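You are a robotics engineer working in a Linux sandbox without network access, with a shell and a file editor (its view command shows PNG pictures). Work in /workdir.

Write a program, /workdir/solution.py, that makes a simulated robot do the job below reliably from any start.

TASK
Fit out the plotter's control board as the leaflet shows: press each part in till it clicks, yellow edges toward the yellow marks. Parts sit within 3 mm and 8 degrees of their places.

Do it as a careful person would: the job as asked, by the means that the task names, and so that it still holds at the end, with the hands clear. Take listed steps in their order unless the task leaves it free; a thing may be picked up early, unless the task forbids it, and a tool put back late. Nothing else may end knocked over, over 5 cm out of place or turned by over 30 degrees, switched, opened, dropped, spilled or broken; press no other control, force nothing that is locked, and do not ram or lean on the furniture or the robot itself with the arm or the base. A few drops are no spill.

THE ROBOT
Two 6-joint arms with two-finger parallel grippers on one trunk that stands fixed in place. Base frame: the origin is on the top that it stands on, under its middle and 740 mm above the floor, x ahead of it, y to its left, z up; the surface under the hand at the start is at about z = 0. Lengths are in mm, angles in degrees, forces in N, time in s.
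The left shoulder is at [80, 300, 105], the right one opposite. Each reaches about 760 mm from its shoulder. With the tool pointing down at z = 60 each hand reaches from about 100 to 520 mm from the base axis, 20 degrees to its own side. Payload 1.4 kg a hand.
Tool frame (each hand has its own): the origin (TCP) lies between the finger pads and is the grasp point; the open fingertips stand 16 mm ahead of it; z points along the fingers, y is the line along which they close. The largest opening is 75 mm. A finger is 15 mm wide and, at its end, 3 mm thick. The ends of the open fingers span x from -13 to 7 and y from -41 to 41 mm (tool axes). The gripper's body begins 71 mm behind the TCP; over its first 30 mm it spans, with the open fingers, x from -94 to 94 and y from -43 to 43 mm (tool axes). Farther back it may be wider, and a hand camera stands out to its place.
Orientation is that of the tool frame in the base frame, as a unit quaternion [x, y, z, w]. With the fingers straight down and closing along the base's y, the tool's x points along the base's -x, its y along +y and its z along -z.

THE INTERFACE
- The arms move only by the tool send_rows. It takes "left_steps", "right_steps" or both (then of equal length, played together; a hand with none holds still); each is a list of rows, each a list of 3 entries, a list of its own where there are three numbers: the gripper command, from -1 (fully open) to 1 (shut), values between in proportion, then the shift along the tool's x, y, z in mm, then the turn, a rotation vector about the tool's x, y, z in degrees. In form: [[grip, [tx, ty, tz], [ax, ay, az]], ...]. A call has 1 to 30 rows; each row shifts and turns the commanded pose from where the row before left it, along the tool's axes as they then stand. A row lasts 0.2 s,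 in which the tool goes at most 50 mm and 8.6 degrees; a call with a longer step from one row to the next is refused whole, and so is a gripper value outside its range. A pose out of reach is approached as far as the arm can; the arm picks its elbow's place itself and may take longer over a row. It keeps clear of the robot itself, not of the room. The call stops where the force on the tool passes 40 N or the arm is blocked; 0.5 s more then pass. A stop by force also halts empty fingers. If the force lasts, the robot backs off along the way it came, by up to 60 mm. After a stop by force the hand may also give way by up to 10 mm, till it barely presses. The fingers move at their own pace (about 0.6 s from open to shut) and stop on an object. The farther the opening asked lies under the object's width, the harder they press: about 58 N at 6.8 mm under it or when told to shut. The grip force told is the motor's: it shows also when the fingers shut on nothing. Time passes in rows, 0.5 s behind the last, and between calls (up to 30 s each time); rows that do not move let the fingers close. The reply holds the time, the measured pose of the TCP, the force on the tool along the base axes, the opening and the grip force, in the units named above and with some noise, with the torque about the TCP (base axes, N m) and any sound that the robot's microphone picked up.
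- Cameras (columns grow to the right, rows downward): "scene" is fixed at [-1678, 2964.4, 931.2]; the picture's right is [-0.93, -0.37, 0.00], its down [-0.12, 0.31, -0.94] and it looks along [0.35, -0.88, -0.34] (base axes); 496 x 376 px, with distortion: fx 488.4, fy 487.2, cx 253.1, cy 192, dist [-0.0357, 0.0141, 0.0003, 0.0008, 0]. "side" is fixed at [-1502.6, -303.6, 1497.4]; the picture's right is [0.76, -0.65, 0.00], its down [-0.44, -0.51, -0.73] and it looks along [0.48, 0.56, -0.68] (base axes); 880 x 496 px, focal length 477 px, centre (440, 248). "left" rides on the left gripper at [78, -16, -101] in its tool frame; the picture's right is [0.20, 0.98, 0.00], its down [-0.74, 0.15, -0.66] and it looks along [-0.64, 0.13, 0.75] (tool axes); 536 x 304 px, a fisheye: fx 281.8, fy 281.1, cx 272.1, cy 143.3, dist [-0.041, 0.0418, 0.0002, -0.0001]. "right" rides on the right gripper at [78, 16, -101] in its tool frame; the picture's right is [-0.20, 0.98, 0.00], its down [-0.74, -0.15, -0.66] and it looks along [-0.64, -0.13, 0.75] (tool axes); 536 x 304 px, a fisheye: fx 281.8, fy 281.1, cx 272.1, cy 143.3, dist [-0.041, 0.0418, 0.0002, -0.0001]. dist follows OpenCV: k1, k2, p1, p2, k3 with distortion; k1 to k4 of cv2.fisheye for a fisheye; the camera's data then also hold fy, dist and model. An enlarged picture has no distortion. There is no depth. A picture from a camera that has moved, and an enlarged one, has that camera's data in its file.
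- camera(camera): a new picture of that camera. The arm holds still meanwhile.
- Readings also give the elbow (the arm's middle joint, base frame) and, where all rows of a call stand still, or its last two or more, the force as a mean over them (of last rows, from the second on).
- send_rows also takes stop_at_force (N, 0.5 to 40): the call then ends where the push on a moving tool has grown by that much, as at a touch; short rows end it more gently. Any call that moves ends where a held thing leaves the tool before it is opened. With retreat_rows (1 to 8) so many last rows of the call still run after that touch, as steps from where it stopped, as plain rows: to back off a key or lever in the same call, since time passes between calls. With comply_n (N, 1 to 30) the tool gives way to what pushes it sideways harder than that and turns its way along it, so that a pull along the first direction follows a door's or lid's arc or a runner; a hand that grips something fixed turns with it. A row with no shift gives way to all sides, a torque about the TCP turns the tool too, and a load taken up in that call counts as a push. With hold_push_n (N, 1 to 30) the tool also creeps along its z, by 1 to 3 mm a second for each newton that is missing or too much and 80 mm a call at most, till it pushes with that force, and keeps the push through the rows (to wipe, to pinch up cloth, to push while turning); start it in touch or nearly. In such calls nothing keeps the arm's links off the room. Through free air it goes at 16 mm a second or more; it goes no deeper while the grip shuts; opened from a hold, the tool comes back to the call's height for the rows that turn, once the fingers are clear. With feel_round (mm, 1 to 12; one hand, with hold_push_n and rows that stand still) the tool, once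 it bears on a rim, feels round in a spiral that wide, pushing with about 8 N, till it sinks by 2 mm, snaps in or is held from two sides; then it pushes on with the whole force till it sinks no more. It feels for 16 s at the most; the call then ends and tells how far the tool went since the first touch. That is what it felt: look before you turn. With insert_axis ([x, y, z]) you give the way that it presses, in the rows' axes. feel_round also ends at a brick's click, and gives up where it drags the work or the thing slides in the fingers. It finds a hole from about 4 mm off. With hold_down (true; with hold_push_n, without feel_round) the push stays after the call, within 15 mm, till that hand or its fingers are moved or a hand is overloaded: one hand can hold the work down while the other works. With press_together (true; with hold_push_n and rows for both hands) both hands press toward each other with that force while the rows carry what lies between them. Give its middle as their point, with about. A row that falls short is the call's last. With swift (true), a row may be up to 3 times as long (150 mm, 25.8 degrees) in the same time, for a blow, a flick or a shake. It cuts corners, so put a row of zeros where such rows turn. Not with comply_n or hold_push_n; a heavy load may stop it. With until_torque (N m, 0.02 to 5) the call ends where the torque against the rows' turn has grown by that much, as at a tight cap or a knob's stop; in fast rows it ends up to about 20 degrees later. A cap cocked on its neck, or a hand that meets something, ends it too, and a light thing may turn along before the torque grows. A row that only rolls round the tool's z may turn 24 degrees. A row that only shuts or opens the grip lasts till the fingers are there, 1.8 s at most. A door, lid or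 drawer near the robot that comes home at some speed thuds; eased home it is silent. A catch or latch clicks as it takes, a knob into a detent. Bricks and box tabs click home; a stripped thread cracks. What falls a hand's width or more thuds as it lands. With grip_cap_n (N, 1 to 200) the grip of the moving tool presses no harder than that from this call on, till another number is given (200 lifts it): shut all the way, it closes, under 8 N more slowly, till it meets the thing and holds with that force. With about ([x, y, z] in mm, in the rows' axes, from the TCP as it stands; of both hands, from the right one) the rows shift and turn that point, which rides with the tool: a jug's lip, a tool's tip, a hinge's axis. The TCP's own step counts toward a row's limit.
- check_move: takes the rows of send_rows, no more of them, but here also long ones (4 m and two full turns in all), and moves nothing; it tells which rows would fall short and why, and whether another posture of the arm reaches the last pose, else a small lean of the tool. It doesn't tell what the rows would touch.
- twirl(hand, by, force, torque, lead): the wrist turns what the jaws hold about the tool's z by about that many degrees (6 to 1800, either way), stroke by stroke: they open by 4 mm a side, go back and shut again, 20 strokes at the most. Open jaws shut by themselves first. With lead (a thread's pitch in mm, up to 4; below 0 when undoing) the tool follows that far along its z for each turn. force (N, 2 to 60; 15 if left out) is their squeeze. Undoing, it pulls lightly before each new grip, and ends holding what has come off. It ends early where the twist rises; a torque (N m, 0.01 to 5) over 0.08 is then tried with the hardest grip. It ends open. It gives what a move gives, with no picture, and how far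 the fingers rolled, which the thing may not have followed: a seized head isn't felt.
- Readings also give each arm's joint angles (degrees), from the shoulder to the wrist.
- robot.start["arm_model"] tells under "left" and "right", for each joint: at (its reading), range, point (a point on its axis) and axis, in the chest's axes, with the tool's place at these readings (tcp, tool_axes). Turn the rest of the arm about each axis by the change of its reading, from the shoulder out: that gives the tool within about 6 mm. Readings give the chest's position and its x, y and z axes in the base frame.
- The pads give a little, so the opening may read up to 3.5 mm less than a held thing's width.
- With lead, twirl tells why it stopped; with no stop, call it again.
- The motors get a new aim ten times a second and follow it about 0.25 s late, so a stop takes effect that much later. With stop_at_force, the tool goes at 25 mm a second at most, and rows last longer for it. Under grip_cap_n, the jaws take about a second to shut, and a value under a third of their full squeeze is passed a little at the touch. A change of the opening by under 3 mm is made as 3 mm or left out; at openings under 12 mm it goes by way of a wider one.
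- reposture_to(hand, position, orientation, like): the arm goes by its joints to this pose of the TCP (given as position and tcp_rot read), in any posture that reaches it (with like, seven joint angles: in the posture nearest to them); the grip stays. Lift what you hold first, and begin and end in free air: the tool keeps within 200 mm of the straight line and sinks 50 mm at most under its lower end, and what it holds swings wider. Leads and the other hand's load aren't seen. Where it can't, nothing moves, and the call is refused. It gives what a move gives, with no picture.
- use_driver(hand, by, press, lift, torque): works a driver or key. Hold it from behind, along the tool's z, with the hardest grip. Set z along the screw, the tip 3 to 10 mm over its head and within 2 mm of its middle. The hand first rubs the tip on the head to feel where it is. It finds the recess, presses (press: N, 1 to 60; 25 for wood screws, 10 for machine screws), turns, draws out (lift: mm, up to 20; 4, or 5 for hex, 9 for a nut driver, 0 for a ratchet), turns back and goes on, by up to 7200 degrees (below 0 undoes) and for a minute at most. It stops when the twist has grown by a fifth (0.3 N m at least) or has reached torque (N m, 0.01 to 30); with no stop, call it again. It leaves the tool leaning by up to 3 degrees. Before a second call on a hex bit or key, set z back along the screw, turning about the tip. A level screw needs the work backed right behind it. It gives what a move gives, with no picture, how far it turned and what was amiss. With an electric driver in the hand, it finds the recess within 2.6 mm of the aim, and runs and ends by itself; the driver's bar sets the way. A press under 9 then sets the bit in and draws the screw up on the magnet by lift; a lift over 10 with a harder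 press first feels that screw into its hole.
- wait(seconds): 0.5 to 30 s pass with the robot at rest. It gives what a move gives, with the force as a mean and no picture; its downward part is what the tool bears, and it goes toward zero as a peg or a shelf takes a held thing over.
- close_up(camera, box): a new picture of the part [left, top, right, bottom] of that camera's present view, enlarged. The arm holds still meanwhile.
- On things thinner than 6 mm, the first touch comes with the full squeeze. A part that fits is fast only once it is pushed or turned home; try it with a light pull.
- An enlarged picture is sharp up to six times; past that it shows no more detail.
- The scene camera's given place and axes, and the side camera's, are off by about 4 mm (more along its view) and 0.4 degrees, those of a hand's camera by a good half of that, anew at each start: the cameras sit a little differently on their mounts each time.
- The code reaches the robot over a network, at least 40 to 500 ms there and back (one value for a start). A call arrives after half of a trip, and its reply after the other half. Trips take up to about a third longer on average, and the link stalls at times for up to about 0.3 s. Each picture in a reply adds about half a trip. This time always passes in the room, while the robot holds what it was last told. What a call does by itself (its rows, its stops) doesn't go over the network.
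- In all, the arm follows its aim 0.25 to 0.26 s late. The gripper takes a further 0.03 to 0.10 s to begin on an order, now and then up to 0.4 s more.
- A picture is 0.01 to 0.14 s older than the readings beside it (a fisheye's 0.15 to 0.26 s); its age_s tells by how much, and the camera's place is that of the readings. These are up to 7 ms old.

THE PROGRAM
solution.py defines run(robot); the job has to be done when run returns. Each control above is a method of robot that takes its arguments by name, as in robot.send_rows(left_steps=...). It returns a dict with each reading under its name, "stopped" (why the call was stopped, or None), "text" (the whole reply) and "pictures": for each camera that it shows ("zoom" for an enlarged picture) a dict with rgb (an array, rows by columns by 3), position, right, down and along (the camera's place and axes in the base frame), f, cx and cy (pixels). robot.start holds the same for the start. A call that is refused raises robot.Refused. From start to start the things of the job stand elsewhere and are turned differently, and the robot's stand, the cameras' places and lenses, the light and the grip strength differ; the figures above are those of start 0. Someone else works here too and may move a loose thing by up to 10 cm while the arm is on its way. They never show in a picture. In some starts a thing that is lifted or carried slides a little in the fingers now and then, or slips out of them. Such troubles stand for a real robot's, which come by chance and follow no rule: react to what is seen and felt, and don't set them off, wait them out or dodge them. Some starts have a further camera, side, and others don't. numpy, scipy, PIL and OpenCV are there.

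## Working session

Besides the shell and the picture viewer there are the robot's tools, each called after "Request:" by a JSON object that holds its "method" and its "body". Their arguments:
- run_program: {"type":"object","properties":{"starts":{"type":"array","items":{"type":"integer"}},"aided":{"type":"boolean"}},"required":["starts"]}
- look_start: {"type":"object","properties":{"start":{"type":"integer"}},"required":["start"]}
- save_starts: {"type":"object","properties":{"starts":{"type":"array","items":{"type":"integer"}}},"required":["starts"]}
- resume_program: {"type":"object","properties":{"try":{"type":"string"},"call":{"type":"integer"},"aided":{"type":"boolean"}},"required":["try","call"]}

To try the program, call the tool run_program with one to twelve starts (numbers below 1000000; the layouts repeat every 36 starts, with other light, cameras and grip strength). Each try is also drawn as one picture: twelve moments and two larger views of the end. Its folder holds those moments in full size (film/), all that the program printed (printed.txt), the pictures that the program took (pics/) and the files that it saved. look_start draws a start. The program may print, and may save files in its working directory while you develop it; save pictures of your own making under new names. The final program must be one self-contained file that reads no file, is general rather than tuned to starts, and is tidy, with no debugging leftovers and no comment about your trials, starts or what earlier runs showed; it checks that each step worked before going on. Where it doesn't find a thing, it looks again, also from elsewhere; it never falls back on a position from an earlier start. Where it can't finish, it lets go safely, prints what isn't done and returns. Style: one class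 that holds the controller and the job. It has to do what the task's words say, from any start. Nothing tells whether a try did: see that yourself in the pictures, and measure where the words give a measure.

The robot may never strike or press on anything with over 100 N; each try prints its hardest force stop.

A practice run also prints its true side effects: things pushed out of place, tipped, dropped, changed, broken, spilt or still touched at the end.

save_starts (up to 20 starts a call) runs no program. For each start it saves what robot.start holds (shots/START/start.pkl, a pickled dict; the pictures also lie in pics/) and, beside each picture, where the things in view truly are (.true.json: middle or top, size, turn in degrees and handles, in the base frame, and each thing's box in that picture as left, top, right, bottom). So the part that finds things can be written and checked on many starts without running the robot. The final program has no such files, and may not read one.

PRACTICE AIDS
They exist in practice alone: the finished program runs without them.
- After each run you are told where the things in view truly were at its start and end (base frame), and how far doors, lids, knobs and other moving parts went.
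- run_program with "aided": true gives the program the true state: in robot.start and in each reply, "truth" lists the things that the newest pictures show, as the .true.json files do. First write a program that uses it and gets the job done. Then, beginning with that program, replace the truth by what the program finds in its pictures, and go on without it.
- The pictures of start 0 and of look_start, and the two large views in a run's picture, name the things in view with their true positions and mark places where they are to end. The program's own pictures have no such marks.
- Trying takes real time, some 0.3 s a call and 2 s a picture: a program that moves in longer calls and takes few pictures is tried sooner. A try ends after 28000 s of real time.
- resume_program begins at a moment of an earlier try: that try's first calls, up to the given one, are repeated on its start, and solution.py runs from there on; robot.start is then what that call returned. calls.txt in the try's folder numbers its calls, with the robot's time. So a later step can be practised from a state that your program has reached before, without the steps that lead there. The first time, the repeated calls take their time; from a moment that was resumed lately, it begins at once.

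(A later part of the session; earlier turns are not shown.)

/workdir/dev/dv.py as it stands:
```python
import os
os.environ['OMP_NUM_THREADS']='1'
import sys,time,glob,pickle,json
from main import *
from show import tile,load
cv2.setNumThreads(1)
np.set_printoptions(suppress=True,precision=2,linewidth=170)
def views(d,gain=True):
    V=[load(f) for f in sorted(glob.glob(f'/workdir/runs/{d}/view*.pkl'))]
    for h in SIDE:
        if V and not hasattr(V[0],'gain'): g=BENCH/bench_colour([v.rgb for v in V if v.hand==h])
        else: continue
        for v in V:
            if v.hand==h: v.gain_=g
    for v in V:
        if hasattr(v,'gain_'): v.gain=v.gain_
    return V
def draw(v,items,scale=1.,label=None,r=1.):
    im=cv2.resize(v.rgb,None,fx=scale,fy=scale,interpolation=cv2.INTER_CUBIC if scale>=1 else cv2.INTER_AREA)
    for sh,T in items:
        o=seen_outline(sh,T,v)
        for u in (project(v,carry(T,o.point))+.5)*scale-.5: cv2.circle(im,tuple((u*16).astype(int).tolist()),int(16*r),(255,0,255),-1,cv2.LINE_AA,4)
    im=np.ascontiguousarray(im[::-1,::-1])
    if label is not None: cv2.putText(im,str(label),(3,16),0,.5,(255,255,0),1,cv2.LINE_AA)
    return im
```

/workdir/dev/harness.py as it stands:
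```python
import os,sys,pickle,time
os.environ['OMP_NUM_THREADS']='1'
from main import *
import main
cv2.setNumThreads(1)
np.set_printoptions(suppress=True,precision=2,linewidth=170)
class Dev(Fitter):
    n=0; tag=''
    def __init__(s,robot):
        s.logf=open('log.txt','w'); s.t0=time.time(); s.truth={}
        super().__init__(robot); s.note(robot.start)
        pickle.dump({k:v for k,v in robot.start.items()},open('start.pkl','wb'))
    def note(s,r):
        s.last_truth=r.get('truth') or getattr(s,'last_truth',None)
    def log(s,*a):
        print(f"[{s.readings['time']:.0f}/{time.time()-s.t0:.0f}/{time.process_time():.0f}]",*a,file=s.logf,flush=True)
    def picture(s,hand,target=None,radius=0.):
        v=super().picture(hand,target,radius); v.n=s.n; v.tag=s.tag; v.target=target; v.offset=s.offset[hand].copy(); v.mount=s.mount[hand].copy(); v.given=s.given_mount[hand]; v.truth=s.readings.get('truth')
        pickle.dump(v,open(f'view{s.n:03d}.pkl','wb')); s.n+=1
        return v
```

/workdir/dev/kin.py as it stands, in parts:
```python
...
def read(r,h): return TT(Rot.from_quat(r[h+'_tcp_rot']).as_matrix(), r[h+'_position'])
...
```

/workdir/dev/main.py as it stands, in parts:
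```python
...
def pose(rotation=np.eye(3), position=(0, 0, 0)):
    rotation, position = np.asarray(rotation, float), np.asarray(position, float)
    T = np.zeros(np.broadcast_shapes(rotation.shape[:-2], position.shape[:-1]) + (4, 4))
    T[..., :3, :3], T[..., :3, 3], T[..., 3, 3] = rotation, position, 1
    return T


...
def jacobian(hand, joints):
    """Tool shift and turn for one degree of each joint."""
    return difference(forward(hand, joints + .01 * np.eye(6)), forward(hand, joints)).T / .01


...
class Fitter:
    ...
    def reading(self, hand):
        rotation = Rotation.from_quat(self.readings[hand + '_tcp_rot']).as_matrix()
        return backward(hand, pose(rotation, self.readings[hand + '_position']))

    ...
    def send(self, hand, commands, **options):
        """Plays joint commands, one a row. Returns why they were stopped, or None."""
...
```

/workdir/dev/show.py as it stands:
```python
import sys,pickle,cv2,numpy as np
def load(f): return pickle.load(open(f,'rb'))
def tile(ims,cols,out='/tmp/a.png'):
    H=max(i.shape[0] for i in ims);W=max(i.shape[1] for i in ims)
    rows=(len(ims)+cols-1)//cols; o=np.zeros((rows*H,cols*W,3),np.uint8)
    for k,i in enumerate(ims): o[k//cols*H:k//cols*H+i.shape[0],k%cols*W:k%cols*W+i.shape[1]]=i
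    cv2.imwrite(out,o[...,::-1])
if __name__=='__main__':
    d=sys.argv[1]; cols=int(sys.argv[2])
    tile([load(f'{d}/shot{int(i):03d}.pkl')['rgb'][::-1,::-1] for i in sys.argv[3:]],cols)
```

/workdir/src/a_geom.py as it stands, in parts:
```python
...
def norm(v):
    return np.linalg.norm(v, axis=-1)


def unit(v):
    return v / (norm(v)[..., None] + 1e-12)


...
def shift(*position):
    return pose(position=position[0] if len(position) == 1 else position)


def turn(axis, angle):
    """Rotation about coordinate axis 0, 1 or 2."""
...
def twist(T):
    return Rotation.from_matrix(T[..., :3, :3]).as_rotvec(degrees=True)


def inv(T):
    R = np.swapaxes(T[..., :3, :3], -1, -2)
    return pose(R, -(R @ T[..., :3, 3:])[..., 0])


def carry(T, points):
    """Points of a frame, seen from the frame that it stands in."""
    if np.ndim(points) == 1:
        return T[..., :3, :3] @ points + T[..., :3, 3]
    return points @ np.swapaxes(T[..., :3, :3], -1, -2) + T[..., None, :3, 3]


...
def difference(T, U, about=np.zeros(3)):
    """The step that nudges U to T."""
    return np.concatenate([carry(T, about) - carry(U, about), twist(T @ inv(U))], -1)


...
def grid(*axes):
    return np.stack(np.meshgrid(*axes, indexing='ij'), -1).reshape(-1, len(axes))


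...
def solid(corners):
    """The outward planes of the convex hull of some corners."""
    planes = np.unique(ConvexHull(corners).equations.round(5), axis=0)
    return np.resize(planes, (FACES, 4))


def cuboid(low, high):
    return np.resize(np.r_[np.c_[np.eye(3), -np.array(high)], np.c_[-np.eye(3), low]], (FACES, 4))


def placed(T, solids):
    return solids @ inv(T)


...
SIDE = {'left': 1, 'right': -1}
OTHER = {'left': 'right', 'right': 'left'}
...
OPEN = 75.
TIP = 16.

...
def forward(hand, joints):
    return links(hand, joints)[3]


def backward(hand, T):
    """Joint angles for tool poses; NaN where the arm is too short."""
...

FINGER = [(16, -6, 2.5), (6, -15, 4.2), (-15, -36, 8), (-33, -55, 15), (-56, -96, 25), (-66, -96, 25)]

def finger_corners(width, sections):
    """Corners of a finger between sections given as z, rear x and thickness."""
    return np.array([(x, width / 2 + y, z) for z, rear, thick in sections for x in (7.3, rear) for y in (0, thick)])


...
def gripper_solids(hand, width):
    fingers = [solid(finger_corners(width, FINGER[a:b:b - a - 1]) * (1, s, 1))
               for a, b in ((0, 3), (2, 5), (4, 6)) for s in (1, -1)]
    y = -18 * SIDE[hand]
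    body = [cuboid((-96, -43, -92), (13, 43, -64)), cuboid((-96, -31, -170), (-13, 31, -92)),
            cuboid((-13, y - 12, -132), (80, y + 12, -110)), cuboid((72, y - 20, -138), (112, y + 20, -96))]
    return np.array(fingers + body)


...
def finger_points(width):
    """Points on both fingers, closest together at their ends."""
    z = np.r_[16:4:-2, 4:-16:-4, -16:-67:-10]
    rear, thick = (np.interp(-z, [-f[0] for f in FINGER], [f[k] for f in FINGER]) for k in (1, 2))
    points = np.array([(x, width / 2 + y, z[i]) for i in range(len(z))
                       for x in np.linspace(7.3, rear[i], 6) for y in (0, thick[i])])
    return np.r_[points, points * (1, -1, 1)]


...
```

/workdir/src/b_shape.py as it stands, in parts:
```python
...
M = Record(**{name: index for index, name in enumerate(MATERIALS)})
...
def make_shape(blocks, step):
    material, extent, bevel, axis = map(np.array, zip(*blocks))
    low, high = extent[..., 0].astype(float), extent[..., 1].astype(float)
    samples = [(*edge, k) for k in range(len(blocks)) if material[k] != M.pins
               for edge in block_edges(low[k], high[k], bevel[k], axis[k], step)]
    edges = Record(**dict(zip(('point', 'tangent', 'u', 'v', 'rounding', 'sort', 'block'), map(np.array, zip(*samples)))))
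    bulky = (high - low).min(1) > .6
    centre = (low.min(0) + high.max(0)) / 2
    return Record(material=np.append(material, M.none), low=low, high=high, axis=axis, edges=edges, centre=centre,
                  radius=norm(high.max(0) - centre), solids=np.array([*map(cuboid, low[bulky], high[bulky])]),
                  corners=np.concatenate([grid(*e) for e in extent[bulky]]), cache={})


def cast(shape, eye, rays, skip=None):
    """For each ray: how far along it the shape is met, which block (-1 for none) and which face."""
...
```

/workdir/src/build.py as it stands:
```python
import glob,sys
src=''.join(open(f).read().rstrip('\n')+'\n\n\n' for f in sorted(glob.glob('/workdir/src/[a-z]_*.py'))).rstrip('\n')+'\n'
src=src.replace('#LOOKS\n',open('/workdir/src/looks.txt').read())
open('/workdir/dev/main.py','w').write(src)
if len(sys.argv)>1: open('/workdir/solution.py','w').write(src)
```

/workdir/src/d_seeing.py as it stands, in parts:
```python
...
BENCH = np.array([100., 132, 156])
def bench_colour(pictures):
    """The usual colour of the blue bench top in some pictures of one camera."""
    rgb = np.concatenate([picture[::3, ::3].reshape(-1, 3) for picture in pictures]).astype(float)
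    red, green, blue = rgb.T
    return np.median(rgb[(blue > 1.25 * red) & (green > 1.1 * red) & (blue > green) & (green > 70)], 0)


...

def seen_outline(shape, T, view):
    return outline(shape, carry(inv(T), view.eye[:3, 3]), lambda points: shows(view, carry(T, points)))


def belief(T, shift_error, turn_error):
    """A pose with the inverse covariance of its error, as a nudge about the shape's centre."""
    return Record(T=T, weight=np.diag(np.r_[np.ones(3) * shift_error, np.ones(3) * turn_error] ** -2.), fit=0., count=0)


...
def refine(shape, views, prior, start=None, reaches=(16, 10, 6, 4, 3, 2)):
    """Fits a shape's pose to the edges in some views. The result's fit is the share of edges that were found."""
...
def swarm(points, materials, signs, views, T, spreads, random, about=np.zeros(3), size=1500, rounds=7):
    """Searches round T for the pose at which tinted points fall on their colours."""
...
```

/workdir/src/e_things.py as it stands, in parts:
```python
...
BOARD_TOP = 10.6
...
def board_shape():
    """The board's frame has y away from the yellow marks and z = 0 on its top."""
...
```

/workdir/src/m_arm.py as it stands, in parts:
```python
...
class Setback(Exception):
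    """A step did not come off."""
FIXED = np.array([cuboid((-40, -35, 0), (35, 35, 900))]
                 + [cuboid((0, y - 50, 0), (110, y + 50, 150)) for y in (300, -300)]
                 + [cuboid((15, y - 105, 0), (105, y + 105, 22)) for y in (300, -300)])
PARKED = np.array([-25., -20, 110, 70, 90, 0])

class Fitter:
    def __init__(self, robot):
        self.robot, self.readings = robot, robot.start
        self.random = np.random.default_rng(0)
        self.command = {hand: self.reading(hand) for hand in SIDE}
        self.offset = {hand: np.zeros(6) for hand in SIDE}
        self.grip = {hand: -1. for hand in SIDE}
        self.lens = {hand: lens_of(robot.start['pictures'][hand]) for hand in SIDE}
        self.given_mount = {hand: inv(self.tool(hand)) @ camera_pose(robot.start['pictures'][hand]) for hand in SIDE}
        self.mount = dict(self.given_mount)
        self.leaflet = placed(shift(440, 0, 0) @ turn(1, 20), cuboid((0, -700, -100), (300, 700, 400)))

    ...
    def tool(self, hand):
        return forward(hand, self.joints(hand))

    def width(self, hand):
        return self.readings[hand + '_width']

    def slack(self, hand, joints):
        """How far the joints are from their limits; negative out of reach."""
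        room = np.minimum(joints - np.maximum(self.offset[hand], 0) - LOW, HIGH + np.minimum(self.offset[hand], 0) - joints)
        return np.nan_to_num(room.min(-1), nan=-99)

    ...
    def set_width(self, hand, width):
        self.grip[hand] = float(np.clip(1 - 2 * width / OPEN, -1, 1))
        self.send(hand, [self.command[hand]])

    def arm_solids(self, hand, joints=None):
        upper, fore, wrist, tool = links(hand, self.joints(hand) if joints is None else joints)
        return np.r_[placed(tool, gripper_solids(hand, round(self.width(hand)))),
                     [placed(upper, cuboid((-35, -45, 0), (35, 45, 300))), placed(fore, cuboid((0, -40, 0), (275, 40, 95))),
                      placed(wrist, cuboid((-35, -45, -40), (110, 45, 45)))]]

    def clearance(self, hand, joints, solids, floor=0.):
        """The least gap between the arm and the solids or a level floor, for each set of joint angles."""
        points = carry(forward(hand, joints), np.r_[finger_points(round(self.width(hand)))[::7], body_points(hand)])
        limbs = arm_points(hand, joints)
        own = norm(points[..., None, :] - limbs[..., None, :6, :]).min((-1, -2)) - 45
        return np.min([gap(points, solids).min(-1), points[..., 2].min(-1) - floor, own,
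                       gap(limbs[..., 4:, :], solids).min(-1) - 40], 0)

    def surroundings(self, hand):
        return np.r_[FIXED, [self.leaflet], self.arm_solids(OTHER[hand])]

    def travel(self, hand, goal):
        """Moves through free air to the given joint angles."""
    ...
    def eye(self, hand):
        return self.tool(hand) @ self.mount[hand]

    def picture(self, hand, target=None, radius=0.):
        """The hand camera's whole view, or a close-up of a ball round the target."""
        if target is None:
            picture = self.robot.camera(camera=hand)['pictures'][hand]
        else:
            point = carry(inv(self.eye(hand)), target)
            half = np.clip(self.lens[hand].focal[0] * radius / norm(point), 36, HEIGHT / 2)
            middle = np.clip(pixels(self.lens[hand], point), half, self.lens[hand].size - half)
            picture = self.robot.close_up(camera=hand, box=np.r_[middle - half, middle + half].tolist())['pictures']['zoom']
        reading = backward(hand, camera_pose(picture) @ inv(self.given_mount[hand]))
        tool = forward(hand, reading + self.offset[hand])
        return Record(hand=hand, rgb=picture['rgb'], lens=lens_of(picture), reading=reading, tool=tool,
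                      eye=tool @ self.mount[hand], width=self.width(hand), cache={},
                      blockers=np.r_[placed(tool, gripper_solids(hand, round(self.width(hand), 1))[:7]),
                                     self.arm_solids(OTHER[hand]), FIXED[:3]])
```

```bash
cd /workdir/src; python3 - <<'E'
import re
def sub(f,a,b):
    s=open(f).read(); assert a in s,(f,a); open(f,'w').write(s.replace(a,b,1))
sub('a_geom.py',"FINGER = [(16, -6, 2.5), (6, -15, 4.2), (-15, -36, 8), (-33, -55, 15), (-56, -96, 25), (-66, -96, 25)]",
 "FINGER = [(15.6, -5, 2.9), (-12, -27.5, 7.8), (-31, -52, 15.8), (-56, -96, 27), (-66, -96, 27)]")
sub('a_geom.py',"TIP = 16.","TIP = 15.6")
sub('a_geom.py',"for x in (7.3, rear) for","for x in (6.8, rear) for")
sub('a_geom.py',"""    fingers = [solid(finger_corners(width, FINGER[a:b:b - a - 1]) * (1, s, 1))
               for a, b in ((0, 3), (2, 5), (4, 6)) for s in (1, -1)]""","""    fingers = [solid(finger_corners(width, FINGER[k:k + 2]) * (1, s, 1)) for k in range(4) for s in (1, -1)]""")
sub('a_geom.py',"np.r_[16:4:-2, 4:-16:-4, -16:-67:-10]","np.r_[TIP:4:-2, 4:-16:-4, -16:-67:-10]")
sub('a_geom.py',"np.linspace(7.3, rear[i], 6)","np.linspace(6.8, rear[i], 6)")
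sub('d_seeing.py',"""def seen_outline(shape, T, view):
""","""def seen_outline(shape, T, view):
    if hasattr(shape, 'lines'):
        return shape.lines
""")
sub('b_shape.py',"corners=np.concatenate([grid(*e) for e in extent[bulky]]), cache={})","corners=np.concatenate([grid(*e) for e in extent[bulky]]))")
E
cat >> e_things.py <<'E'


def top_tints(shape, main):
    """Points for a search by colour: on a flat thing's top, round it, and on its coloured blocks."""
    low, high = shape.low[0], shape.high[0]
    xs, ys, z = np.linspace(low[0] + 4, high[0] - 4, 9), np.linspace(low[1] + 4, high[1] - 4, 7), high[2:]
    inside = grid(xs, ys, z)
    inside = inside[shape.material[cast(shape, 5000 * Z, inside - 5000 * Z)[1]] == main]
    ring = np.r_[grid(xs, (low[1] - 6, high[1] + 6), z), grid((low[0] - 6, high[0] + 6), ys, z)]
    marked = np.isin(shape.material[:-1], (M.yellow, M.black, M.orange))
    marks = np.c_[(shape.low + shape.high)[marked, :2] / 2, shape.high[marked, 2]]
    return (np.r_[inside, ring, marks], np.r_[[main] * (len(inside) + len(ring)), shape.material[:-1][marked]],
            np.repeat([1, -1, 1.5], [len(inside), len(ring), len(marks)]))


def finger_outline(width, camera):
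    """The edges of both open fingertips that stand out for the hand's own camera."""
    ends = np.array([((6.6, 3.37, 12.8), (6.6, 7.77, -12)), ((6.6, 7.77, -12), (6.6, 13.5, -25.7)),
                     ((6.6, 0, 14.8), (6.6, 1, 14.8)), ((6.6, 1.5, 15.56), (6.6, 2.2, 15.56)),
                     ((6.6, 0, 14.8), (-4.9, 0, 14.8)), ((-4.9, 0, 14.8), (-26.2, 0, -11.2))])
    a, b = np.repeat(ends + (0, width / 2, 0), 8, 0).swapaxes(0, 1)
    point, tangent = a + (b - a) * np.tile(np.linspace(.15, .85, 8), len(ends))[:, None], unit(b - a)
    index = np.arange(2 * len(point))
    return Record(centre=camera, lines=Record(index=index, point=np.r_[point, point * (1, -1, 1)],
                                              tangent=np.r_[tangent, tangent * (1, -1, 1)], inner=index, outer=index + 1))
E
python3 - <<'E'
def sub(f,a,b):
    s=open(f).read(); assert a in s,(f,a); open(f,'w').write(s.replace(a,b,1))
f='/workdir/src/m_arm.py'
sub(f,"PARKED = np.array([-25., -20, 110, 70, 90, 0])","PARKED = np.array([5., -30, 105, 75, 90, 0])\nLOOKOUT = np.array([45., -5, 105, 70, 90, 0])")
sub(f,"""        self.leaflet = placed(""","""        self.gain = {hand: BENCH / bench_colour([robot.start['pictures'][hand]['rgb']]) for hand in SIDE}
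        self.sightings, self.board = [], None
        self.bench = [-410., 410.]
        self.leaflet = placed(""")
sub(f,"""        return np.r_[FIXED, [self.leaflet], self.arm_solids(OTHER[hand])]""","""        beyond = [cuboid((-900, y, -900), (2000, y + 900, 2000)) for y in (self.bench[0] - 915, self.bench[1] + 15)]
        return np.r_[FIXED, beyond, [self.leaflet], self.arm_solids(OTHER[hand])]""")
sub(f,"[:7]),","[:9]),")
sub(f,"width=self.width(hand), cache={},","width=self.width(hand), gain=self.gain[hand], cache={},")
open(f,'a').write('''
    def vantages(self, hand, target, distance, count=1500, heights=(35, 80)):
        """Free joint angles at which the camera has the target well before its fingers."""
        height = np.radians(self.random.uniform(*heights, count))
        bearing, roll = self.random.uniform(0, 360, (2, count))
        eyes = (shift(target) @ turn(2, bearing) @ turn(1, 90 + np.degrees(height)) @ shift(0, 0, -distance)
                @ turn(2, roll) @ turn(0, -14))
        joints = backward(hand, eyes @ inv(self.mount[hand]))
        joints = joints[self.slack(hand, joints) > 4][:300]
        return joints[self.clearance(hand, joints, self.surroundings(hand), 45) > 12]

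    def effort(self, hand, joints):
        """Roughly the seconds that it takes to go to these joint angles."""
        return np.abs(joints - self.joints(hand)).max(-1) / 35

    # ------------------------------------------------------------ calibration

    def calibrate_mount(self, hand):
        """Finds where the camera sits on the hand from the look of the open fingers."""
        self.set_width(hand, OPEN)
        view = self.picture(hand, carry(self.tool(hand), 5 * Z), 56)
        fingers = finger_outline(view.width, self.mount[hand][:3, 3])
        fit = max((refine(fingers, [view], belief(view.tool, 3, .15), view.tool @ shift(.75 * a, b, .65 * a), (10, 8, 5, 3, 2, 2))
                   for a in (-3, -1, 1, 3) for b in (-3, -1, 1, 3)), key=lambda found: found.fit)
        if fit.fit > .55:
            self.mount[hand] = inv(fit.T) @ view.eye
        return fit.fit > .55

    def note_board(self, view, board):
        """Takes a sight of the board into the joints' offsets and the board's place."""
        self.sightings.append((view.hand, view.reading, inv(board) @ view.eye))
        seen = {hand: [s for s in self.sightings if s[0] == hand][-30:] for hand in SIDE}

        def misfit(x):
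            errors = [x[3:] / 4]
            for hand, offset in zip(SIDE, x[3:].reshape(2, 6)):
                if seen[hand]:
                    _, readings, eyes = map(np.array, zip(*seen[hand]))
                    tools = shift(*x[:2], BOARD_TOP) @ turn(2, x[2]) @ eyes @ inv(self.mount[hand])
                    errors.append((difference(tools, forward(hand, readings + offset)) / np.repeat([1, .3], 3)).ravel())
            return np.concatenate(errors)

        guess = board if self.board is None else self.board
        x = least_squares(misfit, np.r_[guess[:2, 3], twist(guess)[2], self.offset['left'], self.offset['right']],
                          loss='soft_l1', f_scale=2, max_nfev=25).x
        self.board = shift(*x[:2], BOARD_TOP) @ turn(2, x[2])
        self.offset = dict(zip(SIDE, x[3:].reshape(2, 6)))
        self.update(view)

    def update(self, view):
        """Brings an earlier view up to the latest calibration."""
        view.tool = forward(view.hand, view.reading + self.offset[view.hand])
        view.blockers[:9] = placed(view.tool, gripper_solids(view.hand, round(view.width, 1))[:9])
        view.eye = view.tool @ self.mount[view.hand]

    def sight_board(self, view, spreads):
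        """Looks for the board in a view, and learns from it if it shows well."""
        shape = board_shape()
        guess = shift(300, 0, BOARD_TOP) @ turn(2, -90) if self.board is None else self.board
        for _ in range(3):
            start = swarm(*top_tints(shape, M.pcb), [view], guess, spreads, self.random, size=2000, rounds=8)[0]
            found = refine(shape, [view], belief(start, 30, 10), reaches=(8, 6, 4, 3, 2, 2))
            if found.fit > .58 and found.count > 600:
                self.note_board(view, found.T)
                return True
        return False

    def calibrate(self):
        for hand in SIDE:
            mounted = self.calibrate_mount(hand)
            self.travel(hand, PARKED)
            if not mounted:
                self.calibrate_mount(hand)
        for hand in SIDE:
            for heading in (0, -20, 20, -35):
                self.travel(hand, LOOKOUT + (heading, 0, 0, 0, 0, 0))
                if self.sight_board(self.picture(hand), (50, 150, 10, 2, 2, 6) if self.board is None else (25, 25, 12, 3, 3, 4)):
                    break
            else:
                raise Setback('the board is not to be seen')
            for _ in range(6):
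                earlier = np.array([reading for by, reading, _ in self.sightings if by == hand])
                options = self.vantages(hand, self.board[:3, 3], 270)
                if len(earlier) > 3 or not len(options):
                    break
                novelty = norm((options[:, None] - earlier) * (1, 1, 1, 1, 1, .4)).min(1)
                self.travel(hand, options[np.argmax(novelty - 8 * self.effort(hand, options))])
                self.sight_board(self.picture(hand, self.board[:3, 3], 150), (6, 6, 5, 1, 1, 1))
            self.travel(hand, PARKED)
''')
E
python3 build.py; cd ../dev; python3 - <<'E'
s=open('harness.py').read()
s=s.replace("class Dev(Fitter):","""class Tap:
    def __init__(s,robot,dev): s.robot=robot; s.dev=dev; s.start=robot.start; s.Refused=robot.Refused; s.calls=0; s.f=open('moves.pkl','wb')
    def __getattr__(s,name):
        def call(**k):
            r=getattr(s.robot,name)(**k); s.calls+=1
            for t in r.get('truth') or []: s.dev.see(t)
            if name not in('camera','close_up'):
                pickle.dump((s.calls,name,k,{a:b for a,b in r.items() if a not in('pictures',)},{h:c.copy() for h,c in s.dev.command.items()}),s.f); s.f.flush()
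            return r
        return call
class Dev(Fitter):
    def see(s,t):
        s.things=[u for u in s.things if not(u['name']==t['name'] and norm(np.subtract(u['centre'],t['centre']))<4)]+[t]""")
s=s.replace("super().__init__(robot); s.note(robot.start)","s.things=list(robot.start.get('truth') or []); super().__init__(Tap(robot,s))")
s=s.replace("""    def note(s,r):
        s.last_truth=r.get('truth') or getattr(s,'last_truth',None)
""","")
s=s.replace("""{time.process_time():.0f}]\"""","""{time.process_time():.0f} c{s.robot.calls} v{s.n}]\"""")
s=s.replace("v.truth=s.readings.get('truth')","v.thing=getattr(s,'thing',None)")
s+='''    def sight_board(s,view,spreads):
        old={h:o.copy() for h,o in s.offset.items()}; t=view.tool.copy(); ok=super().sight_board(view,spreads)
        if ok: s.log('board',view.hand,s.board[:2,3],'%.2f'%twist(s.board)[2],'off',s.offset[view.hand],'resid',difference(s.board@s.sightings[-1][2]@inv(s.mount[view.hand]),view.tool))
        else: s.log('board not seen',view.hand)
        return ok
'''
open('harness.py','w').write(s)
E
cat > ../solution.py <<'E'
import sys; sys.path.insert(0,'/workdir/dev')
from harness import *
def run(robot):
    f=Dev(robot); f.tag='calib'; f.calibrate()
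    for h in SIDE: f.log(h,difference(f.mount[h],f.given_mount[h]))
    by=f.board[1,3]; f.bench=[max(by-620,-650),min(by+620,650)]
    lf=[t for t in f.things if t['name']=='leaflet']
    if lf: f.leaflet=placed(shift(*lf[0]['centre'][:2],0)@turn(2,lf[0]['yaw']+90)@shift(-100,0,0)@turn(1,25),cuboid((0,-220,-100),(300,220,400)))
    done=[]
    for h in SIDE:
        def look(P,dist,rad,tag,thing=None,avoid=None,heights=(35,80)):
            o=f.vantages(h,P,dist,heights=heights)
            if not len(o): return None
            d=unit((forward(h,o)@f.mount[h])[:,:3,3]-P); c=f.effort(h,o)+(0 if avoid is None else 8*np.maximum(d@avoid,.6))
            k=c.argmin()
            try: f.travel(h,o[k])
            except Setback as e: f.log(e); return None
            f.tag=tag; f.thing=thing; f.picture(h,P if rad else None,rad); return d[k]
        for x,y in ((200,100),(450,100),(430,330),(200,450)): look(np.array([x,y*SIDE[h],0.]),320,0,'survey',heights=(50,80))
        while True:
            todo=[t for t in f.things if t['centre'] not in done and t['name']!='leaflet' and t['centre'][1]*SIDE[h]>=0]
            if not todo: break
            t=min(todo,key=lambda t:norm(f.eye(h)[:3,3]-t['centre'])); done.append(t['centre']); P=np.array(t['centre'])
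            if 'holder' in t['name']: look(P,260,115,'holder',t,heights=(55,80)); continue
            d=look(P,300,30,'far',t)
            look(P,185,26,'near',t,d,heights=(30,65))
        look(f.board[:3,3]+(0,70*SIDE[h],0),250,110,'board')
        f.travel(h,PARKED)
    pickle.dump((f.board,f.offset,f.mount,f.things,f.sightings),open('final.pkl','wb'))
E
```

```text
(no output)
```

Request:
{"method": "run_program", "body": {"starts": [11,12,13,14,15,16,17,18], "aided": true}}

```text
start 11: the program ran to its end; ended at 122 s after 81 calls; force stops 0; side effects: none; picture: runs/016_start11/film.png
truly, at the start (base frame, mm): controller module middle [376.0, 207.0, 14.0], turned 25.0 degrees; display module middle [384.0, -92.0, 18.0], turned -59.0 degrees; stepper driver module middle [416.0, 16.0, 11.0], turned -17.0 degrees; stepper driver module middle [107.0, 77.0, 13.0], turned 172.0 degrees; stepper driver module middle [518.0, 299.0, 13.0], turned -51.0 degrees; purple fuse middle [445.0, 140.0, 2.0], turned 46.0 degrees; relay middle [486.0, -220.0, 8.0], turned -131.0 degrees; motor plug middle [516.0, 26.0, 7.0], turned -173.0 degrees; motor plug middle [465.0, 67.0, 7.0], turned -31.0 degrees; motor plug middle [422.0, -220.0, 7.0], turned -106.0 degrees; menu knob middle [160.0, -123.0, 9.0], turned -144.0 degrees; parts holder middle [357.0, 287.0, 8.0], turned -114.0 degrees; parts holder middle [315.0, -240.0, 8.0], turned -90.0 degrees; leaflet middle [656.0, 10.0, 133.0], turned -88.0 degrees
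truly, at the end (base frame, mm): controller module middle [376.0, 207.0, 14.0], turned 25.0 degrees; display module middle [384.0, -92.0, 18.0], turned -59.0 degrees; stepper driver module middle [416.0, 16.0, 11.0], turned -17.0 degrees; stepper driver module middle [107.0, 77.0, 13.0], turned 172.0 degrees; stepper driver module middle [518.0, 299.0, 13.0], turned -51.0 degrees; purple fuse middle [445.0, 140.0, 2.0], turned 46.0 degrees; relay middle [486.0, -220.0, 8.0], turned -131.0 degrees; motor plug middle [516.0, 26.0, 7.0], turned -173.0 degrees; motor plug middle [465.0, 67.0, 7.0], turned -31.0 degrees; motor plug middle [422.0, -220.0, 7.0], turned -106.0 degrees; power plug middle [200.0, -171.0, 6.0], turned -177.0 degrees; menu knob middle [160.0, -123.0, 9.0], turned -144.0 degrees; parts holder middle [315.0, -240.0, 8.0], turned -90.0 degrees; parts holder middle [357.0, 287.0, 8.0], turned -114.0 degrees

start 12: the program ran to its end; ended at 126 s after 85 calls; force stops 0; side effects: none; picture: runs/016_start12/film.png
truly, at the start (base frame, mm): controller module middle [225.0, 332.0, 19.0], turned -107.0 degrees; display module middle [432.0, -24.0, 8.0], turned 125.0 degrees; stepper driver module middle [379.0, 319.0, 13.0], turned -10.0 degrees; purple fuse middle [419.0, 324.0, 2.0], turned 169.0 degrees; relay middle [413.0, -199.0, 13.0], turned -4.0 degrees; motor plug middle [315.0, -5.0, 12.0], turned -36.0 degrees; parts holder middle [350.0, -163.0, 8.0], turned -87.0 degrees; parts holder middle [209.0, 410.0, 8.0], turned -107.0 degrees; leaflet middle [651.0, 119.0, 133.0], turned -94.0 degrees
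truly, at the end (base frame, mm): controller module middle [225.0, 332.0, 19.0], turned -107.0 degrees; display module middle [432.0, -24.0, 8.0], turned 125.0 degrees; stepper driver module middle [379.0, 319.0, 13.0], turned -10.0 degrees; stepper driver module middle [155.0, 506.0, 10.0], turned 131.0 degrees; purple fuse middle [419.0, 324.0, 2.0], turned 169.0 degrees; relay middle [413.0, -199.0, 13.0], turned -4.0 degrees; motor plug middle [315.0, -5.0, 12.0], turned -36.0 degrees; menu knob middle [243.0, -29.0, 9.0], turned 123.0 degrees; parts holder middle [209.0, 410.0, 8.0], turned -107.0 degrees; parts holder middle [350.0, -163.0, 8.0], turned -87.0 degrees

start 13: the program ran to its end; ended at 146 s after 90 calls; force stops 0; side effects: none; picture: runs/016_start13/film.png
truly, at the start (base frame, mm): controller module middle [152.0, 469.0, 9.0], turned 110.0 degrees; stepper driver module middle [250.0, 468.0, 13.0], turned -90.0 degrees; stepper driver module middle [458.0, 242.0, 13.0], turned -106.0 degrees; relay middle [264.0, -259.0, 12.0], turned -175.0 degrees; motor plug middle [330.0, -31.0, 21.0], turned 21.0 degrees; menu knob middle [379.0, 186.0, 9.0], turned -148.0 degrees; parts holder middle [265.0, 350.0, 8.0], turned -90.0 degrees; parts holder middle [322.0, -175.0, 8.0], turned -85.0 degrees; leaflet middle [590.0, -18.0, 133.0], turned -95.0 degrees
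truly, at the end (base frame, mm): controller module middle [152.0, 469.0, 9.0], turned 110.0 degrees; stepper driver module middle [152.0, 80.0, 13.0], turned -52.0 degrees; stepper driver module middle [250.0, 468.0, 13.0], turned -90.0 degrees; stepper driver module middle [458.0, 242.0, 13.0], turned -106.0 degrees; purple fuse middle [116.0, 143.0, 2.0], turned -169.0 degrees; relay middle [264.0, -259.0, 12.0], turned -175.0 degrees; motor plug middle [330.0, -31.0, 21.0], turned 21.0 degrees; motor plug middle [250.0, -54.0, 8.0], turned -28.0 degrees; power plug middle [219.0, -42.0, 11.0], turned -137.0 degrees; menu knob middle [379.0, 186.0, 9.0], turned -148.0 degrees; parts holder middle [265.0, 350.0, 8.0], turned -90.0 degrees; parts holder middle [322.0, -175.0, 8.0], turned -85.0 degrees

start 14: the program ran to its end; ended at 138 s after 81 calls; force stops 0; side effects: none; picture: runs/016_start14/film.png
truly, at the start (base frame, mm): controller module middle [351.0, 260.0, 12.0], turned -6.0 degrees; display module middle [165.0, 10.0, 8.0], turned -97.0 degrees; stepper driver module middle [475.0, -149.0, 13.0], turned 21.0 degrees; stepper driver module middle [224.0, 221.0, 12.0], turned 121.0 degrees; purple fuse middle [388.0, 105.0, 2.0], turned 169.0 degrees; relay middle [220.0, -178.0, 10.0], turned 130.0 degrees; motor plug middle [447.0, 78.0, 7.0], turned -130.0 degrees; motor plug middle [317.0, -144.0, 21.0], turned 133.0 degrees; motor plug middle [265.0, -277.0, 8.0], turned -131.0 degrees; power plug middle [441.0, -372.0, 6.0], turned 91.0 degrees; parts holder middle [278.0, 235.0, 8.0], turned -84.0 degrees; parts holder middle [289.0, -387.0, 8.0], turned -102.0 degrees; leaflet middle [607.0, -142.0, 133.0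], turned -87.0 degrees
truly, at the end (base frame, mm): controller module middle [351.0, 260.0, 12.0], turned -6.0 degrees; display module middle [165.0, 10.0, 8.0], turned -97.0 degrees; stepper driver module middle [475.0, -149.0, 13.0], turned 21.0 degrees; stepper driver module middle [224.0, 221.0, 12.0], turned 121.0 degrees; stepper driver module middle [221.0, -16.0, 10.0], turned 145.0 degrees; purple fuse middle [388.0, 105.0, 2.0], turned 169.0 degrees; relay middle [220.0, -178.0, 10.0], turned 130.0 degrees; motor plug middle [447.0, 78.0, 7.0], turned -130.0 degrees; motor plug middle [317.0, -144.0, 21.0], turned 133.0 degrees; motor plug middle [265.0, -277.0, 8.0], turned -131.0 degrees; power plug middle [441.0, -372.0, 6.0], turned 91.0 degrees; parts holder middle [278.0, 235.0, 8.0], turned -84.0 degrees; parts holder middle [289.0, -387.0, 8.0], turned -102.0 degrees; leaflet middle [607.0, -142.0, 133.0], turned -87.0 degrees

start 15: the program ran to its end; ended at 119 s after 75 calls; force stops 0; side effects: none; picture: runs/016_start15/film.png
truly, at the start (base frame, mm): controller module middle [453.0, 53.0, 9.0], turned -63.0 degrees; display module middle [400.0, 138.0, 19.0], turned 128.0 degrees; stepper driver module middle [411.0, 483.0, 13.0], turned 39.0 degrees; stepper driver module middle [214.0, 358.0, 12.0], turned -178.0 degrees; purple fuse middle [330.0, 456.0, 2.0], turned -53.0 degrees; relay middle [436.0, -297.0, 8.0], turned 137.0 degrees; motor plug middle [447.0, 221.0, 7.0], turned -14.0 degrees; motor plug middle [303.0, -8.0, 9.0], turned -117.0 degrees; motor plug middle [243.0, -219.0, 12.0], turned 133.0 degrees; menu knob middle [402.0, -164.0, 9.0], turned 53.0 degrees; parts holder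 middle [294.0, -144.0, 8.0], turned -87.0 degrees; parts holder middle [211.0, 387.0, 8.0], turned -90.0 degrees; leaflet middle [621.0, 81.0, 133.0], turned -102.0 degrees
truly, at the end (base frame, mm): controller module middle [453.0, 53.0, 9.0], turned -63.0 degrees; display module middle [400.0, 138.0, 19.0], turned 128.0 degrees; stepper driver module middle [411.0, 483.0, 13.0], turned 39.0 degrees; stepper driver module middle [214.0, 358.0, 12.0], turned -178.0 degrees; purple fuse middle [330.0, 456.0, 2.0], turned -53.0 degrees; relay middle [436.0, -297.0, 8.0], turned 137.0 degrees; motor plug middle [447.0, 221.0, 7.0], turned -14.0 degrees; motor plug middle [303.0, -8.0, 9.0], turned -117.0 degrees; motor plug middle [243.0, -219.0, 12.0], turned 133.0 degrees; menu knob middle [402.0, -164.0, 9.0], turned 53.0 degrees; parts holder middle [294.0, -144.0, 8.0], turned -87.0 degrees; parts holder middle [211.0, 387.0, 8.0], turned -90.0 degrees

start 16: the program crashed; ended at 16 s after 10 calls; force stops 0; side effects: none; picture: runs/016_start16/film.png
truly, at the start (base frame, mm): display module middle [463.0, -147.0, 8.0], turned 114.0 degrees; stepper driver module middle [440.0, 21.0, 13.0], turned 64.0 degrees; relay middle [424.0, -69.0, 8.0], turned 152.0 degrees; motor plug middle [336.0, -155.0, 8.0], turned -31.0 degrees; power plug middle [332.0, -430.0, 6.0], turned -178.0 degrees; menu knob middle [417.0, -246.0, 9.0], turned -168.0 degrees; parts holder middle [265.0, -290.0, 8.0], turned -90.0 degrees; parts holder middle [265.0, 250.0, 8.0], turned -90.0 degrees; leaflet middle [603.0, -44.0, 133.0], turned -88.0 degrees
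truly, at the end (base frame, mm): controller module middle [86.0, 64.0, 9.0], turned 112.0 degrees; display module middle [463.0, -147.0, 8.0], turned 114.0 degrees; stepper driver module middle [113.0, -63.0, 13.0], turned 55.0 degrees; stepper driver module middle [440.0, 21.0, 13.0], turned 64.0 degrees; stepper driver module middle [107.0, -17.0, 13.0], turned 146.0 degrees; purple fuse middle [241.0, 118.0, 2.0], turned 119.0 degrees; relay middle [424.0, -69.0, 8.0], turned 152.0 degrees; motor plug middle [184.0, -79.0, 10.0], turned -178.0 degrees; motor plug middle [115.0, -168.0, 7.0], turned 4.0 degrees; motor plug middle [336.0, -155.0, 8.0], turned -31.0 degrees; power plug middle [332.0, -430.0, 6.0], turned -178.0 degrees; menu knob middle [417.0, -246.0, 9.0], turned -168.0 degrees; parts holder middle [265.0, 250.0, 8.0], turned -90.0 degrees; parts holder middle [265.0, -290.0, 8.0], turned -90.0 degrees; leaflet middle [603.0, -44.0, 133.0], turned -88.0 degrees
Traceback (most recent call last):
  File "solution.py", line 4, in run
    f=Dev(robot); f.tag='calib'; f.calibrate()
                                 ~~~~~~~~~~~^^
  File "/workdir/dev/main.py", line 811, in calibrate
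    self.travel(hand, options[np.argmax(novelty - 8 * self.effort(hand, options))])
    ~~~~~~~~~~~^^^^^^^^^^^^^^^^^^^^^^^^^^^^^^^^^^^^^^^^^^^^^^^^^^^^^^^^^^^^^^^^^^^^
  File "/workdir/dev/main.py", line 703, in travel
    raise Setback('there is no free way for the arm')
main.Setback: there is no free way for the arm

start 17: the program ran to its end; ended at 146 s after 94 calls; force stops 0; side effects: none; picture: runs/016_start17/film.png
truly, at the start (base frame, mm): controller module middle [451.0, -43.0, 9.0], turned -20.0 degrees; display module middle [249.0, 68.0, 19.0], turned -117.0 degrees; stepper driver module middle [437.0, 208.0, 13.0], turned 59.0 degrees; stepper driver module middle [311.0, 394.0, 13.0], turned -7.0 degrees; purple fuse middle [374.0, 250.0, 7.0], turned -136.0 degrees; relay middle [467.0, -128.0, 8.0], turned -144.0 degrees; motor plug middle [304.0, 47.0, 21.0], turned -98.0 degrees; motor plug middle [393.0, -59.0, 21.0], turned -39.0 degrees; motor plug middle [462.0, -197.0, 7.0], turned 65.0 degrees; power plug middle [342.0, -98.0, 21.0], turned -47.0 degrees; parts holder middle [315.0, 250.0, 8.0], turned -90.0 degrees; parts holder middle [315.0, -290.0, 8.0], turned -90.0 degrees; leaflet middle [639.0, -115.0, 133.0], turned -85.0 degrees
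truly, at the end (base frame, mm): controller module middle [451.0, -43.0, 9.0], turned -20.0 degrees; display module middle [249.0, 68.0, 19.0], turned -117.0 degrees; stepper driver module middle [437.0, 208.0, 13.0], turned 59.0 degrees; stepper driver module middle [311.0, 394.0, 13.0], turned -7.0 degrees; purple fuse middle [374.0, 250.0, 7.0], turned -136.0 degrees; relay middle [467.0, -128.0, 8.0], turned -144.0 degrees; motor plug middle [304.0, 47.0, 21.0], turned -98.0 degrees; motor plug middle [393.0, -59.0, 21.0], turned -39.0 degrees; motor plug middle [462.0, -197.0, 7.0], turned 65.0 degrees; power plug middle [342.0, -98.0, 21.0], turned -47.0 degrees; parts holder middle [315.0, 250.0, 8.0], turned -90.0 degrees; parts holder middle [315.0, -290.0, 8.0], turned -90.0 degrees; leaflet middle [639.0, -115.0, 133.0], turned -85.0 degrees

start 18: the program ran to its end; ended at 122 s after 91 calls; force stops 0; side effects: none; picture: runs/016_start18/film.png
truly, at the start (base frame, mm): controller module middle [419.0, 135.0, 9.0], turned 53.0 degrees; display module middle [452.0, -324.0, 8.0], turned 141.0 degrees; stepper driver module middle [420.0, -142.0, 10.0], turned -2.0 degrees; stepper driver module middle [294.0, 91.0, 13.0], turned 43.0 degrees; stepper driver module middle [367.0, 399.0, 13.0], turned 31.0 degrees; relay middle [471.0, -178.0, 8.0], turned -173.0 degrees; motor plug middle [282.0, -51.0, 21.0], turned 66.0 degrees; motor plug middle [390.0, -508.0, 7.0], turned 84.0 degrees; menu knob middle [453.0, -257.0, 9.0], turned 105.0 degrees; parts holder middle [315.0, -340.0, 8.0], turned -90.0 degrees; parts holder middle [315.0, 200.0, 8.0], turned -90.0 degrees; leaflet middle [647.0, -195.0, 133.0],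 turned -94.0 degrees
truly, at the end (base frame, mm): controller module middle [419.0, 135.0, 9.0], turned 53.0 degrees; display module middle [452.0, -324.0, 8.0], turned 141.0 degrees; stepper driver module middle [420.0, -142.0, 10.0], turned -2.0 degrees; stepper driver module middle [294.0, 91.0, 13.0], turned 43.0 degrees; stepper driver module middle [367.0, 399.0, 13.0], turned 31.0 degrees; purple fuse middle [194.0, 196.0, 2.0], turned -2.0 degrees; relay middle [471.0, -178.0, 8.0], turned -173.0 degrees; motor plug middle [282.0, -51.0, 21.0], turned 66.0 degrees; motor plug middle [177.0, -23.0, 7.0], turned 169.0 degrees; motor plug middle [390.0, -508.0, 7.0], turned 84.0 degrees; menu knob middle [453.0, -257.0, 9.0], turned 105.0 degrees; parts holder middle [315.0, -340.0, 8.0], turned -90.0 degrees; parts holder middle [315.0, 200.0, 8.0], turned -90.0 degrees; leaflet middle [647.0, -195.0, 133.0], turned -94.0 degrees
```

```bash
cd /workdir/runs
cat 016_start1[13]/log.txt | cut -c1-170; grep -h -c "" 016*/log.txt; grep -h "not seen\|free way\|stopped" 016*/log.txt; cd ../dev; cat > t4.py <<'E'
from dv import *
# joint stiffness from wrench readings
A=[];Bq=[]
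for d in sorted(glob.glob('/workdir/runs/016_*')):
    f=open(d+'/moves.pkl','rb'); recs=[]
    while True:
        try: recs.append(pickle.load(f))
        except EOFError: break
    for (n,name,k,r,_),(_,_,_,_,cmd) in zip(recs,recs[1:]):
        for h in SIDE:
            if h+'_steps' not in k: continue
            q=backward(h,pose(Rotation.from_quat(r[h+'_tcp_rot']).as_matrix(),r[h+'_position'])); J=jacobian(h,q)
            tau=J[:3].T@np.array(r[h+'_force'])/1000*57.3+J[3:].T@np.array(r[h+'_ft_torque'])
            A.append(q-cmd[h]); Bq.append(tau)
A=np.array(A);Bq=np.array(Bq); print(len(A))
for j in range(6):
    c=np.polyfit(A[:,j],Bq[:,j],1); print(j,'Nm/deg %.3f off %.3f'%tuple(c),'corr %.2f'%np.corrcoef(A[:,j],Bq[:,j])[0,1],'resid %.3f'%np.std(Bq[:,j]-np.polyval(c,A[:,j])),'dq pct',np.percentile(A[:,j],[2,15,50,85,98]))
E
python3 t4.py
```

```text
[9/10/1 c8 v3] board left [315.28  24.82] -91.49 off [-0.    1.05  1.09  0.58 -0.25  0.04] resid [ 0.    0.   -0.01  0.    0.    0.  ]
[15/16/2 c10 v4] board left [313.5   28.23] -91.20 off [-0.02  0.77  1.6   0.66 -0.56 -0.11] resid [-0.06 -1.66 -5.75 -0.05 -0.21 -0.45]
[19/19/2 c12 v5] board left [313.85  25.86] -91.20 off [ 0.17  1.4   1.39  0.33 -0.54  0.36] resid [-0.25  0.12 -0.91 -0.34 -0.41  0.19]
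[29/26/3 c15 v6] board left [313.14  27.13] -91.04 off [ 0.22  1.22  1.59  0.29 -0.58  0.4 ] resid [ 0.99 -1.01 -0.3  -0.01 -0.25 -0.23]
[36/32/4 c18 v7] board right [320.54  34.19] -89.47 off [ 2.22 -0.13  2.02 -2.26  1.68 -1.82] resid [-0.02 -0.01 -0.06  0.01 -0.02  0.01]
[41/37/4 c20 v8] board right [322.03  34.43] -89.08 off [ 1.75  0.76  1.29 -2.12  1.75 -3.05] resid [ 1.72  1.71 -1.79 -0.23 -0.38  0.13]
[45/40/5 c22 v9] board right [321.42  33.33] -89.20 off [ 1.34  0.6   1.28 -1.99  1.36 -3.18] resid [ 1.53  0.37  0.84 -0.01 -0.04 -0.13]
[48/43/5 c24 v10] board right [321.47  33.34] -89.19 off [ 1.33  0.47  1.31 -1.82  1.43 -3.14] resid [-0.49 -1.45  0.31 -0.24 -0.   -0.25]
[51/45/5 c25 v10] left [ 3.37 -1.79 -4.44  0.03  0.01 -0.02]
[51/45/5 c25 v10] right [ 0.05 -2.55  0.53  0.    0.03  0.03]
[8/9/1 c8 v3] board left [271.35  72.78] -91.89 off [-0.    0.85  1.02 -0.77 -0.69  0.1 ] resid [-0.   -0.   -0.03 -0.01 -0.    0.  ]
[14/13/2 c10 v4] board left [267.99  78.52] -90.17 off [ 0.   -0.81  2.55 -0.73 -0.61  1.56] resid [-0.79 -0.01 -0.14 -0.15 -0.04 -0.3 ]
[17/16/2 c12 v5] board left [267.61  78.44] -90.10 off [-0.09 -0.57  2.45 -0.83 -0.74  1.52] resid [ 3.06 -0.3  -0.94 -0.02 -0.16  0.04]
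[28/23/3 c15 v6] board left [270.43  79.73] -90.01 off [-0.37 -0.02  2.11 -1.01 -0.88  1.35] resid [-0.89 -2.85 -3.58 -0.05  0.31  0.12]
[37/30/3 c18 v7] board right [273.49  82.69] -89.21 off [-0.63  0.14  1.67 -1.1  -1.1  -0.37] resid [-0.   -0.02 -0.04  0.02 -0.    0.  ]
[41/34/4 c20 v8] board right [271.    80.26] -89.86 off [-0.44 -0.24  2.1  -0.78 -0.97  0.23] resid [ 1.9   0.31 -1.89  0.09 -0.06  0.6 ]
[44/37/4 c22 v9] board right [271.18  80.53] -89.83 off [-0.52  0.14  1.87 -0.91 -0.98  0.05] resid [ 1.18  0.5  -0.5   0.   -0.21  0.13]
[55/43/5 c25 v10] board right [271.62  81.17] -89.74 off [-0.43  0.41  1.77 -0.98 -1.27 -0.02] resid [-1.52  0.47 -3.83  0.21  0.04  0.36]
[61/45/5 c26 v10] left [-1.98 -1.57 -0.69  0.02  0.02 -0.02]
[61/45/5 c26 v10] right [-4.51 -2.22  5.15  0.03  0.02 -0.03]
10
10
10
10
11
2
11
10
[68/64/5 c44 v20] there is no free way for the arm
[127/119/7 c83 v39] there is no free way for the arm
322
0 Nm/deg 0.001 off 0.016 corr 0.04 resid 0.343 dq pct [-10.72  -0.43   0.     0.4   16.8 ]
1 Nm/deg 0.000 off 0.028 corr 0.00 resid 0.316 dq pct [-14.59  -0.57   0.     0.58  14.69]
2 Nm/deg 0.008 off 0.046 corr 0.07 resid 0.747 dq pct [-19.67  -0.64  -0.09   0.59   1.17]
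3 Nm/deg 0.013 off 0.030 corr 0.07 resid 0.492 dq pct [-3.8  -0.48  0.03  0.62  6.44]
4 Nm/deg 0.002 off 0.009 corr 0.10 resid 0.151 dq pct [-2.45 -0.42  0.01  0.59 22.64]
5 Nm/deg 0.000 off -0.013 corr 0.06 resid 0.098 dq pct [-68.47  -0.6   -0.03   0.41   0.71]
```

```bash
cd /workdir; python3 - <<'E'
s=open('/workdir/dev/harness.py').read()
s=s.replace("v.thing=getattr(s,'thing',None)","v.thing=getattr(s,'thing',None); v.command=s.command[hand].copy(); v.call=s.robot.calls")
open('/workdir/dev/harness.py','w').write(s)
E
cat > solution.py <<'E'
import sys; sys.path.insert(0,'/workdir/dev')
from harness import *
def run(robot):
    f=Dev(robot); f.tag='calib'; f.calibrate(); B=board_shape(); out=[]; rng=f.random
    def rec(h,kind,prev):
        v=f.picture(h,f.board[:3,3],140)
        start=swarm(*top_tints(B,M.pcb),[v],f.board,(5,5,4,.7,.7,.7),rng,size=1000,rounds=5)[0]
        r=refine(B,[v],belief(start,30,10),reaches=(8,6,4,3,2,2))
        out.append(dict(h=h,kind=kind,read=v.reading,cmd=f.command[h].copy(),prev=prev,eye=inv(r.T)@v.eye,fit=r.fit,count=r.count,F=f.readings[h+'_force'],Tq=f.readings[h+'_ft_torque']))
    for h in SIDE:
        for i in range(9):
            o=f.vantages(h,f.board[:3,3],rng.uniform(200,380),heights=(30,80))
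            if not len(o): continue
            prev=f.reading(h)
            try: f.travel(h,o[rng.integers(len(o))])
            except Setback: continue
            rec(h,'move',prev); c=f.command[h].copy(); d=rng.choice([-2.5,2.5],6)
            for s in (1,-1):
                f.send(h,[c+s*d/2,c+s*d,c+s*d]); prev=f.reading(h); f.send(h,[c+s*d/2,c,c]); rec(h,'back',prev)
            f.send(h,[c+a*(-1)**k*np.ones(6) for k,a in enumerate(np.linspace(1.5,0,9)) for _ in (0,1)]); rec(h,'dither',f.reading(h))
        f.travel(h,PARKED)
    pickle.dump((out,f.mount,f.board),open('cal.pkl','wb'))
E
```

```text
(no output)
```

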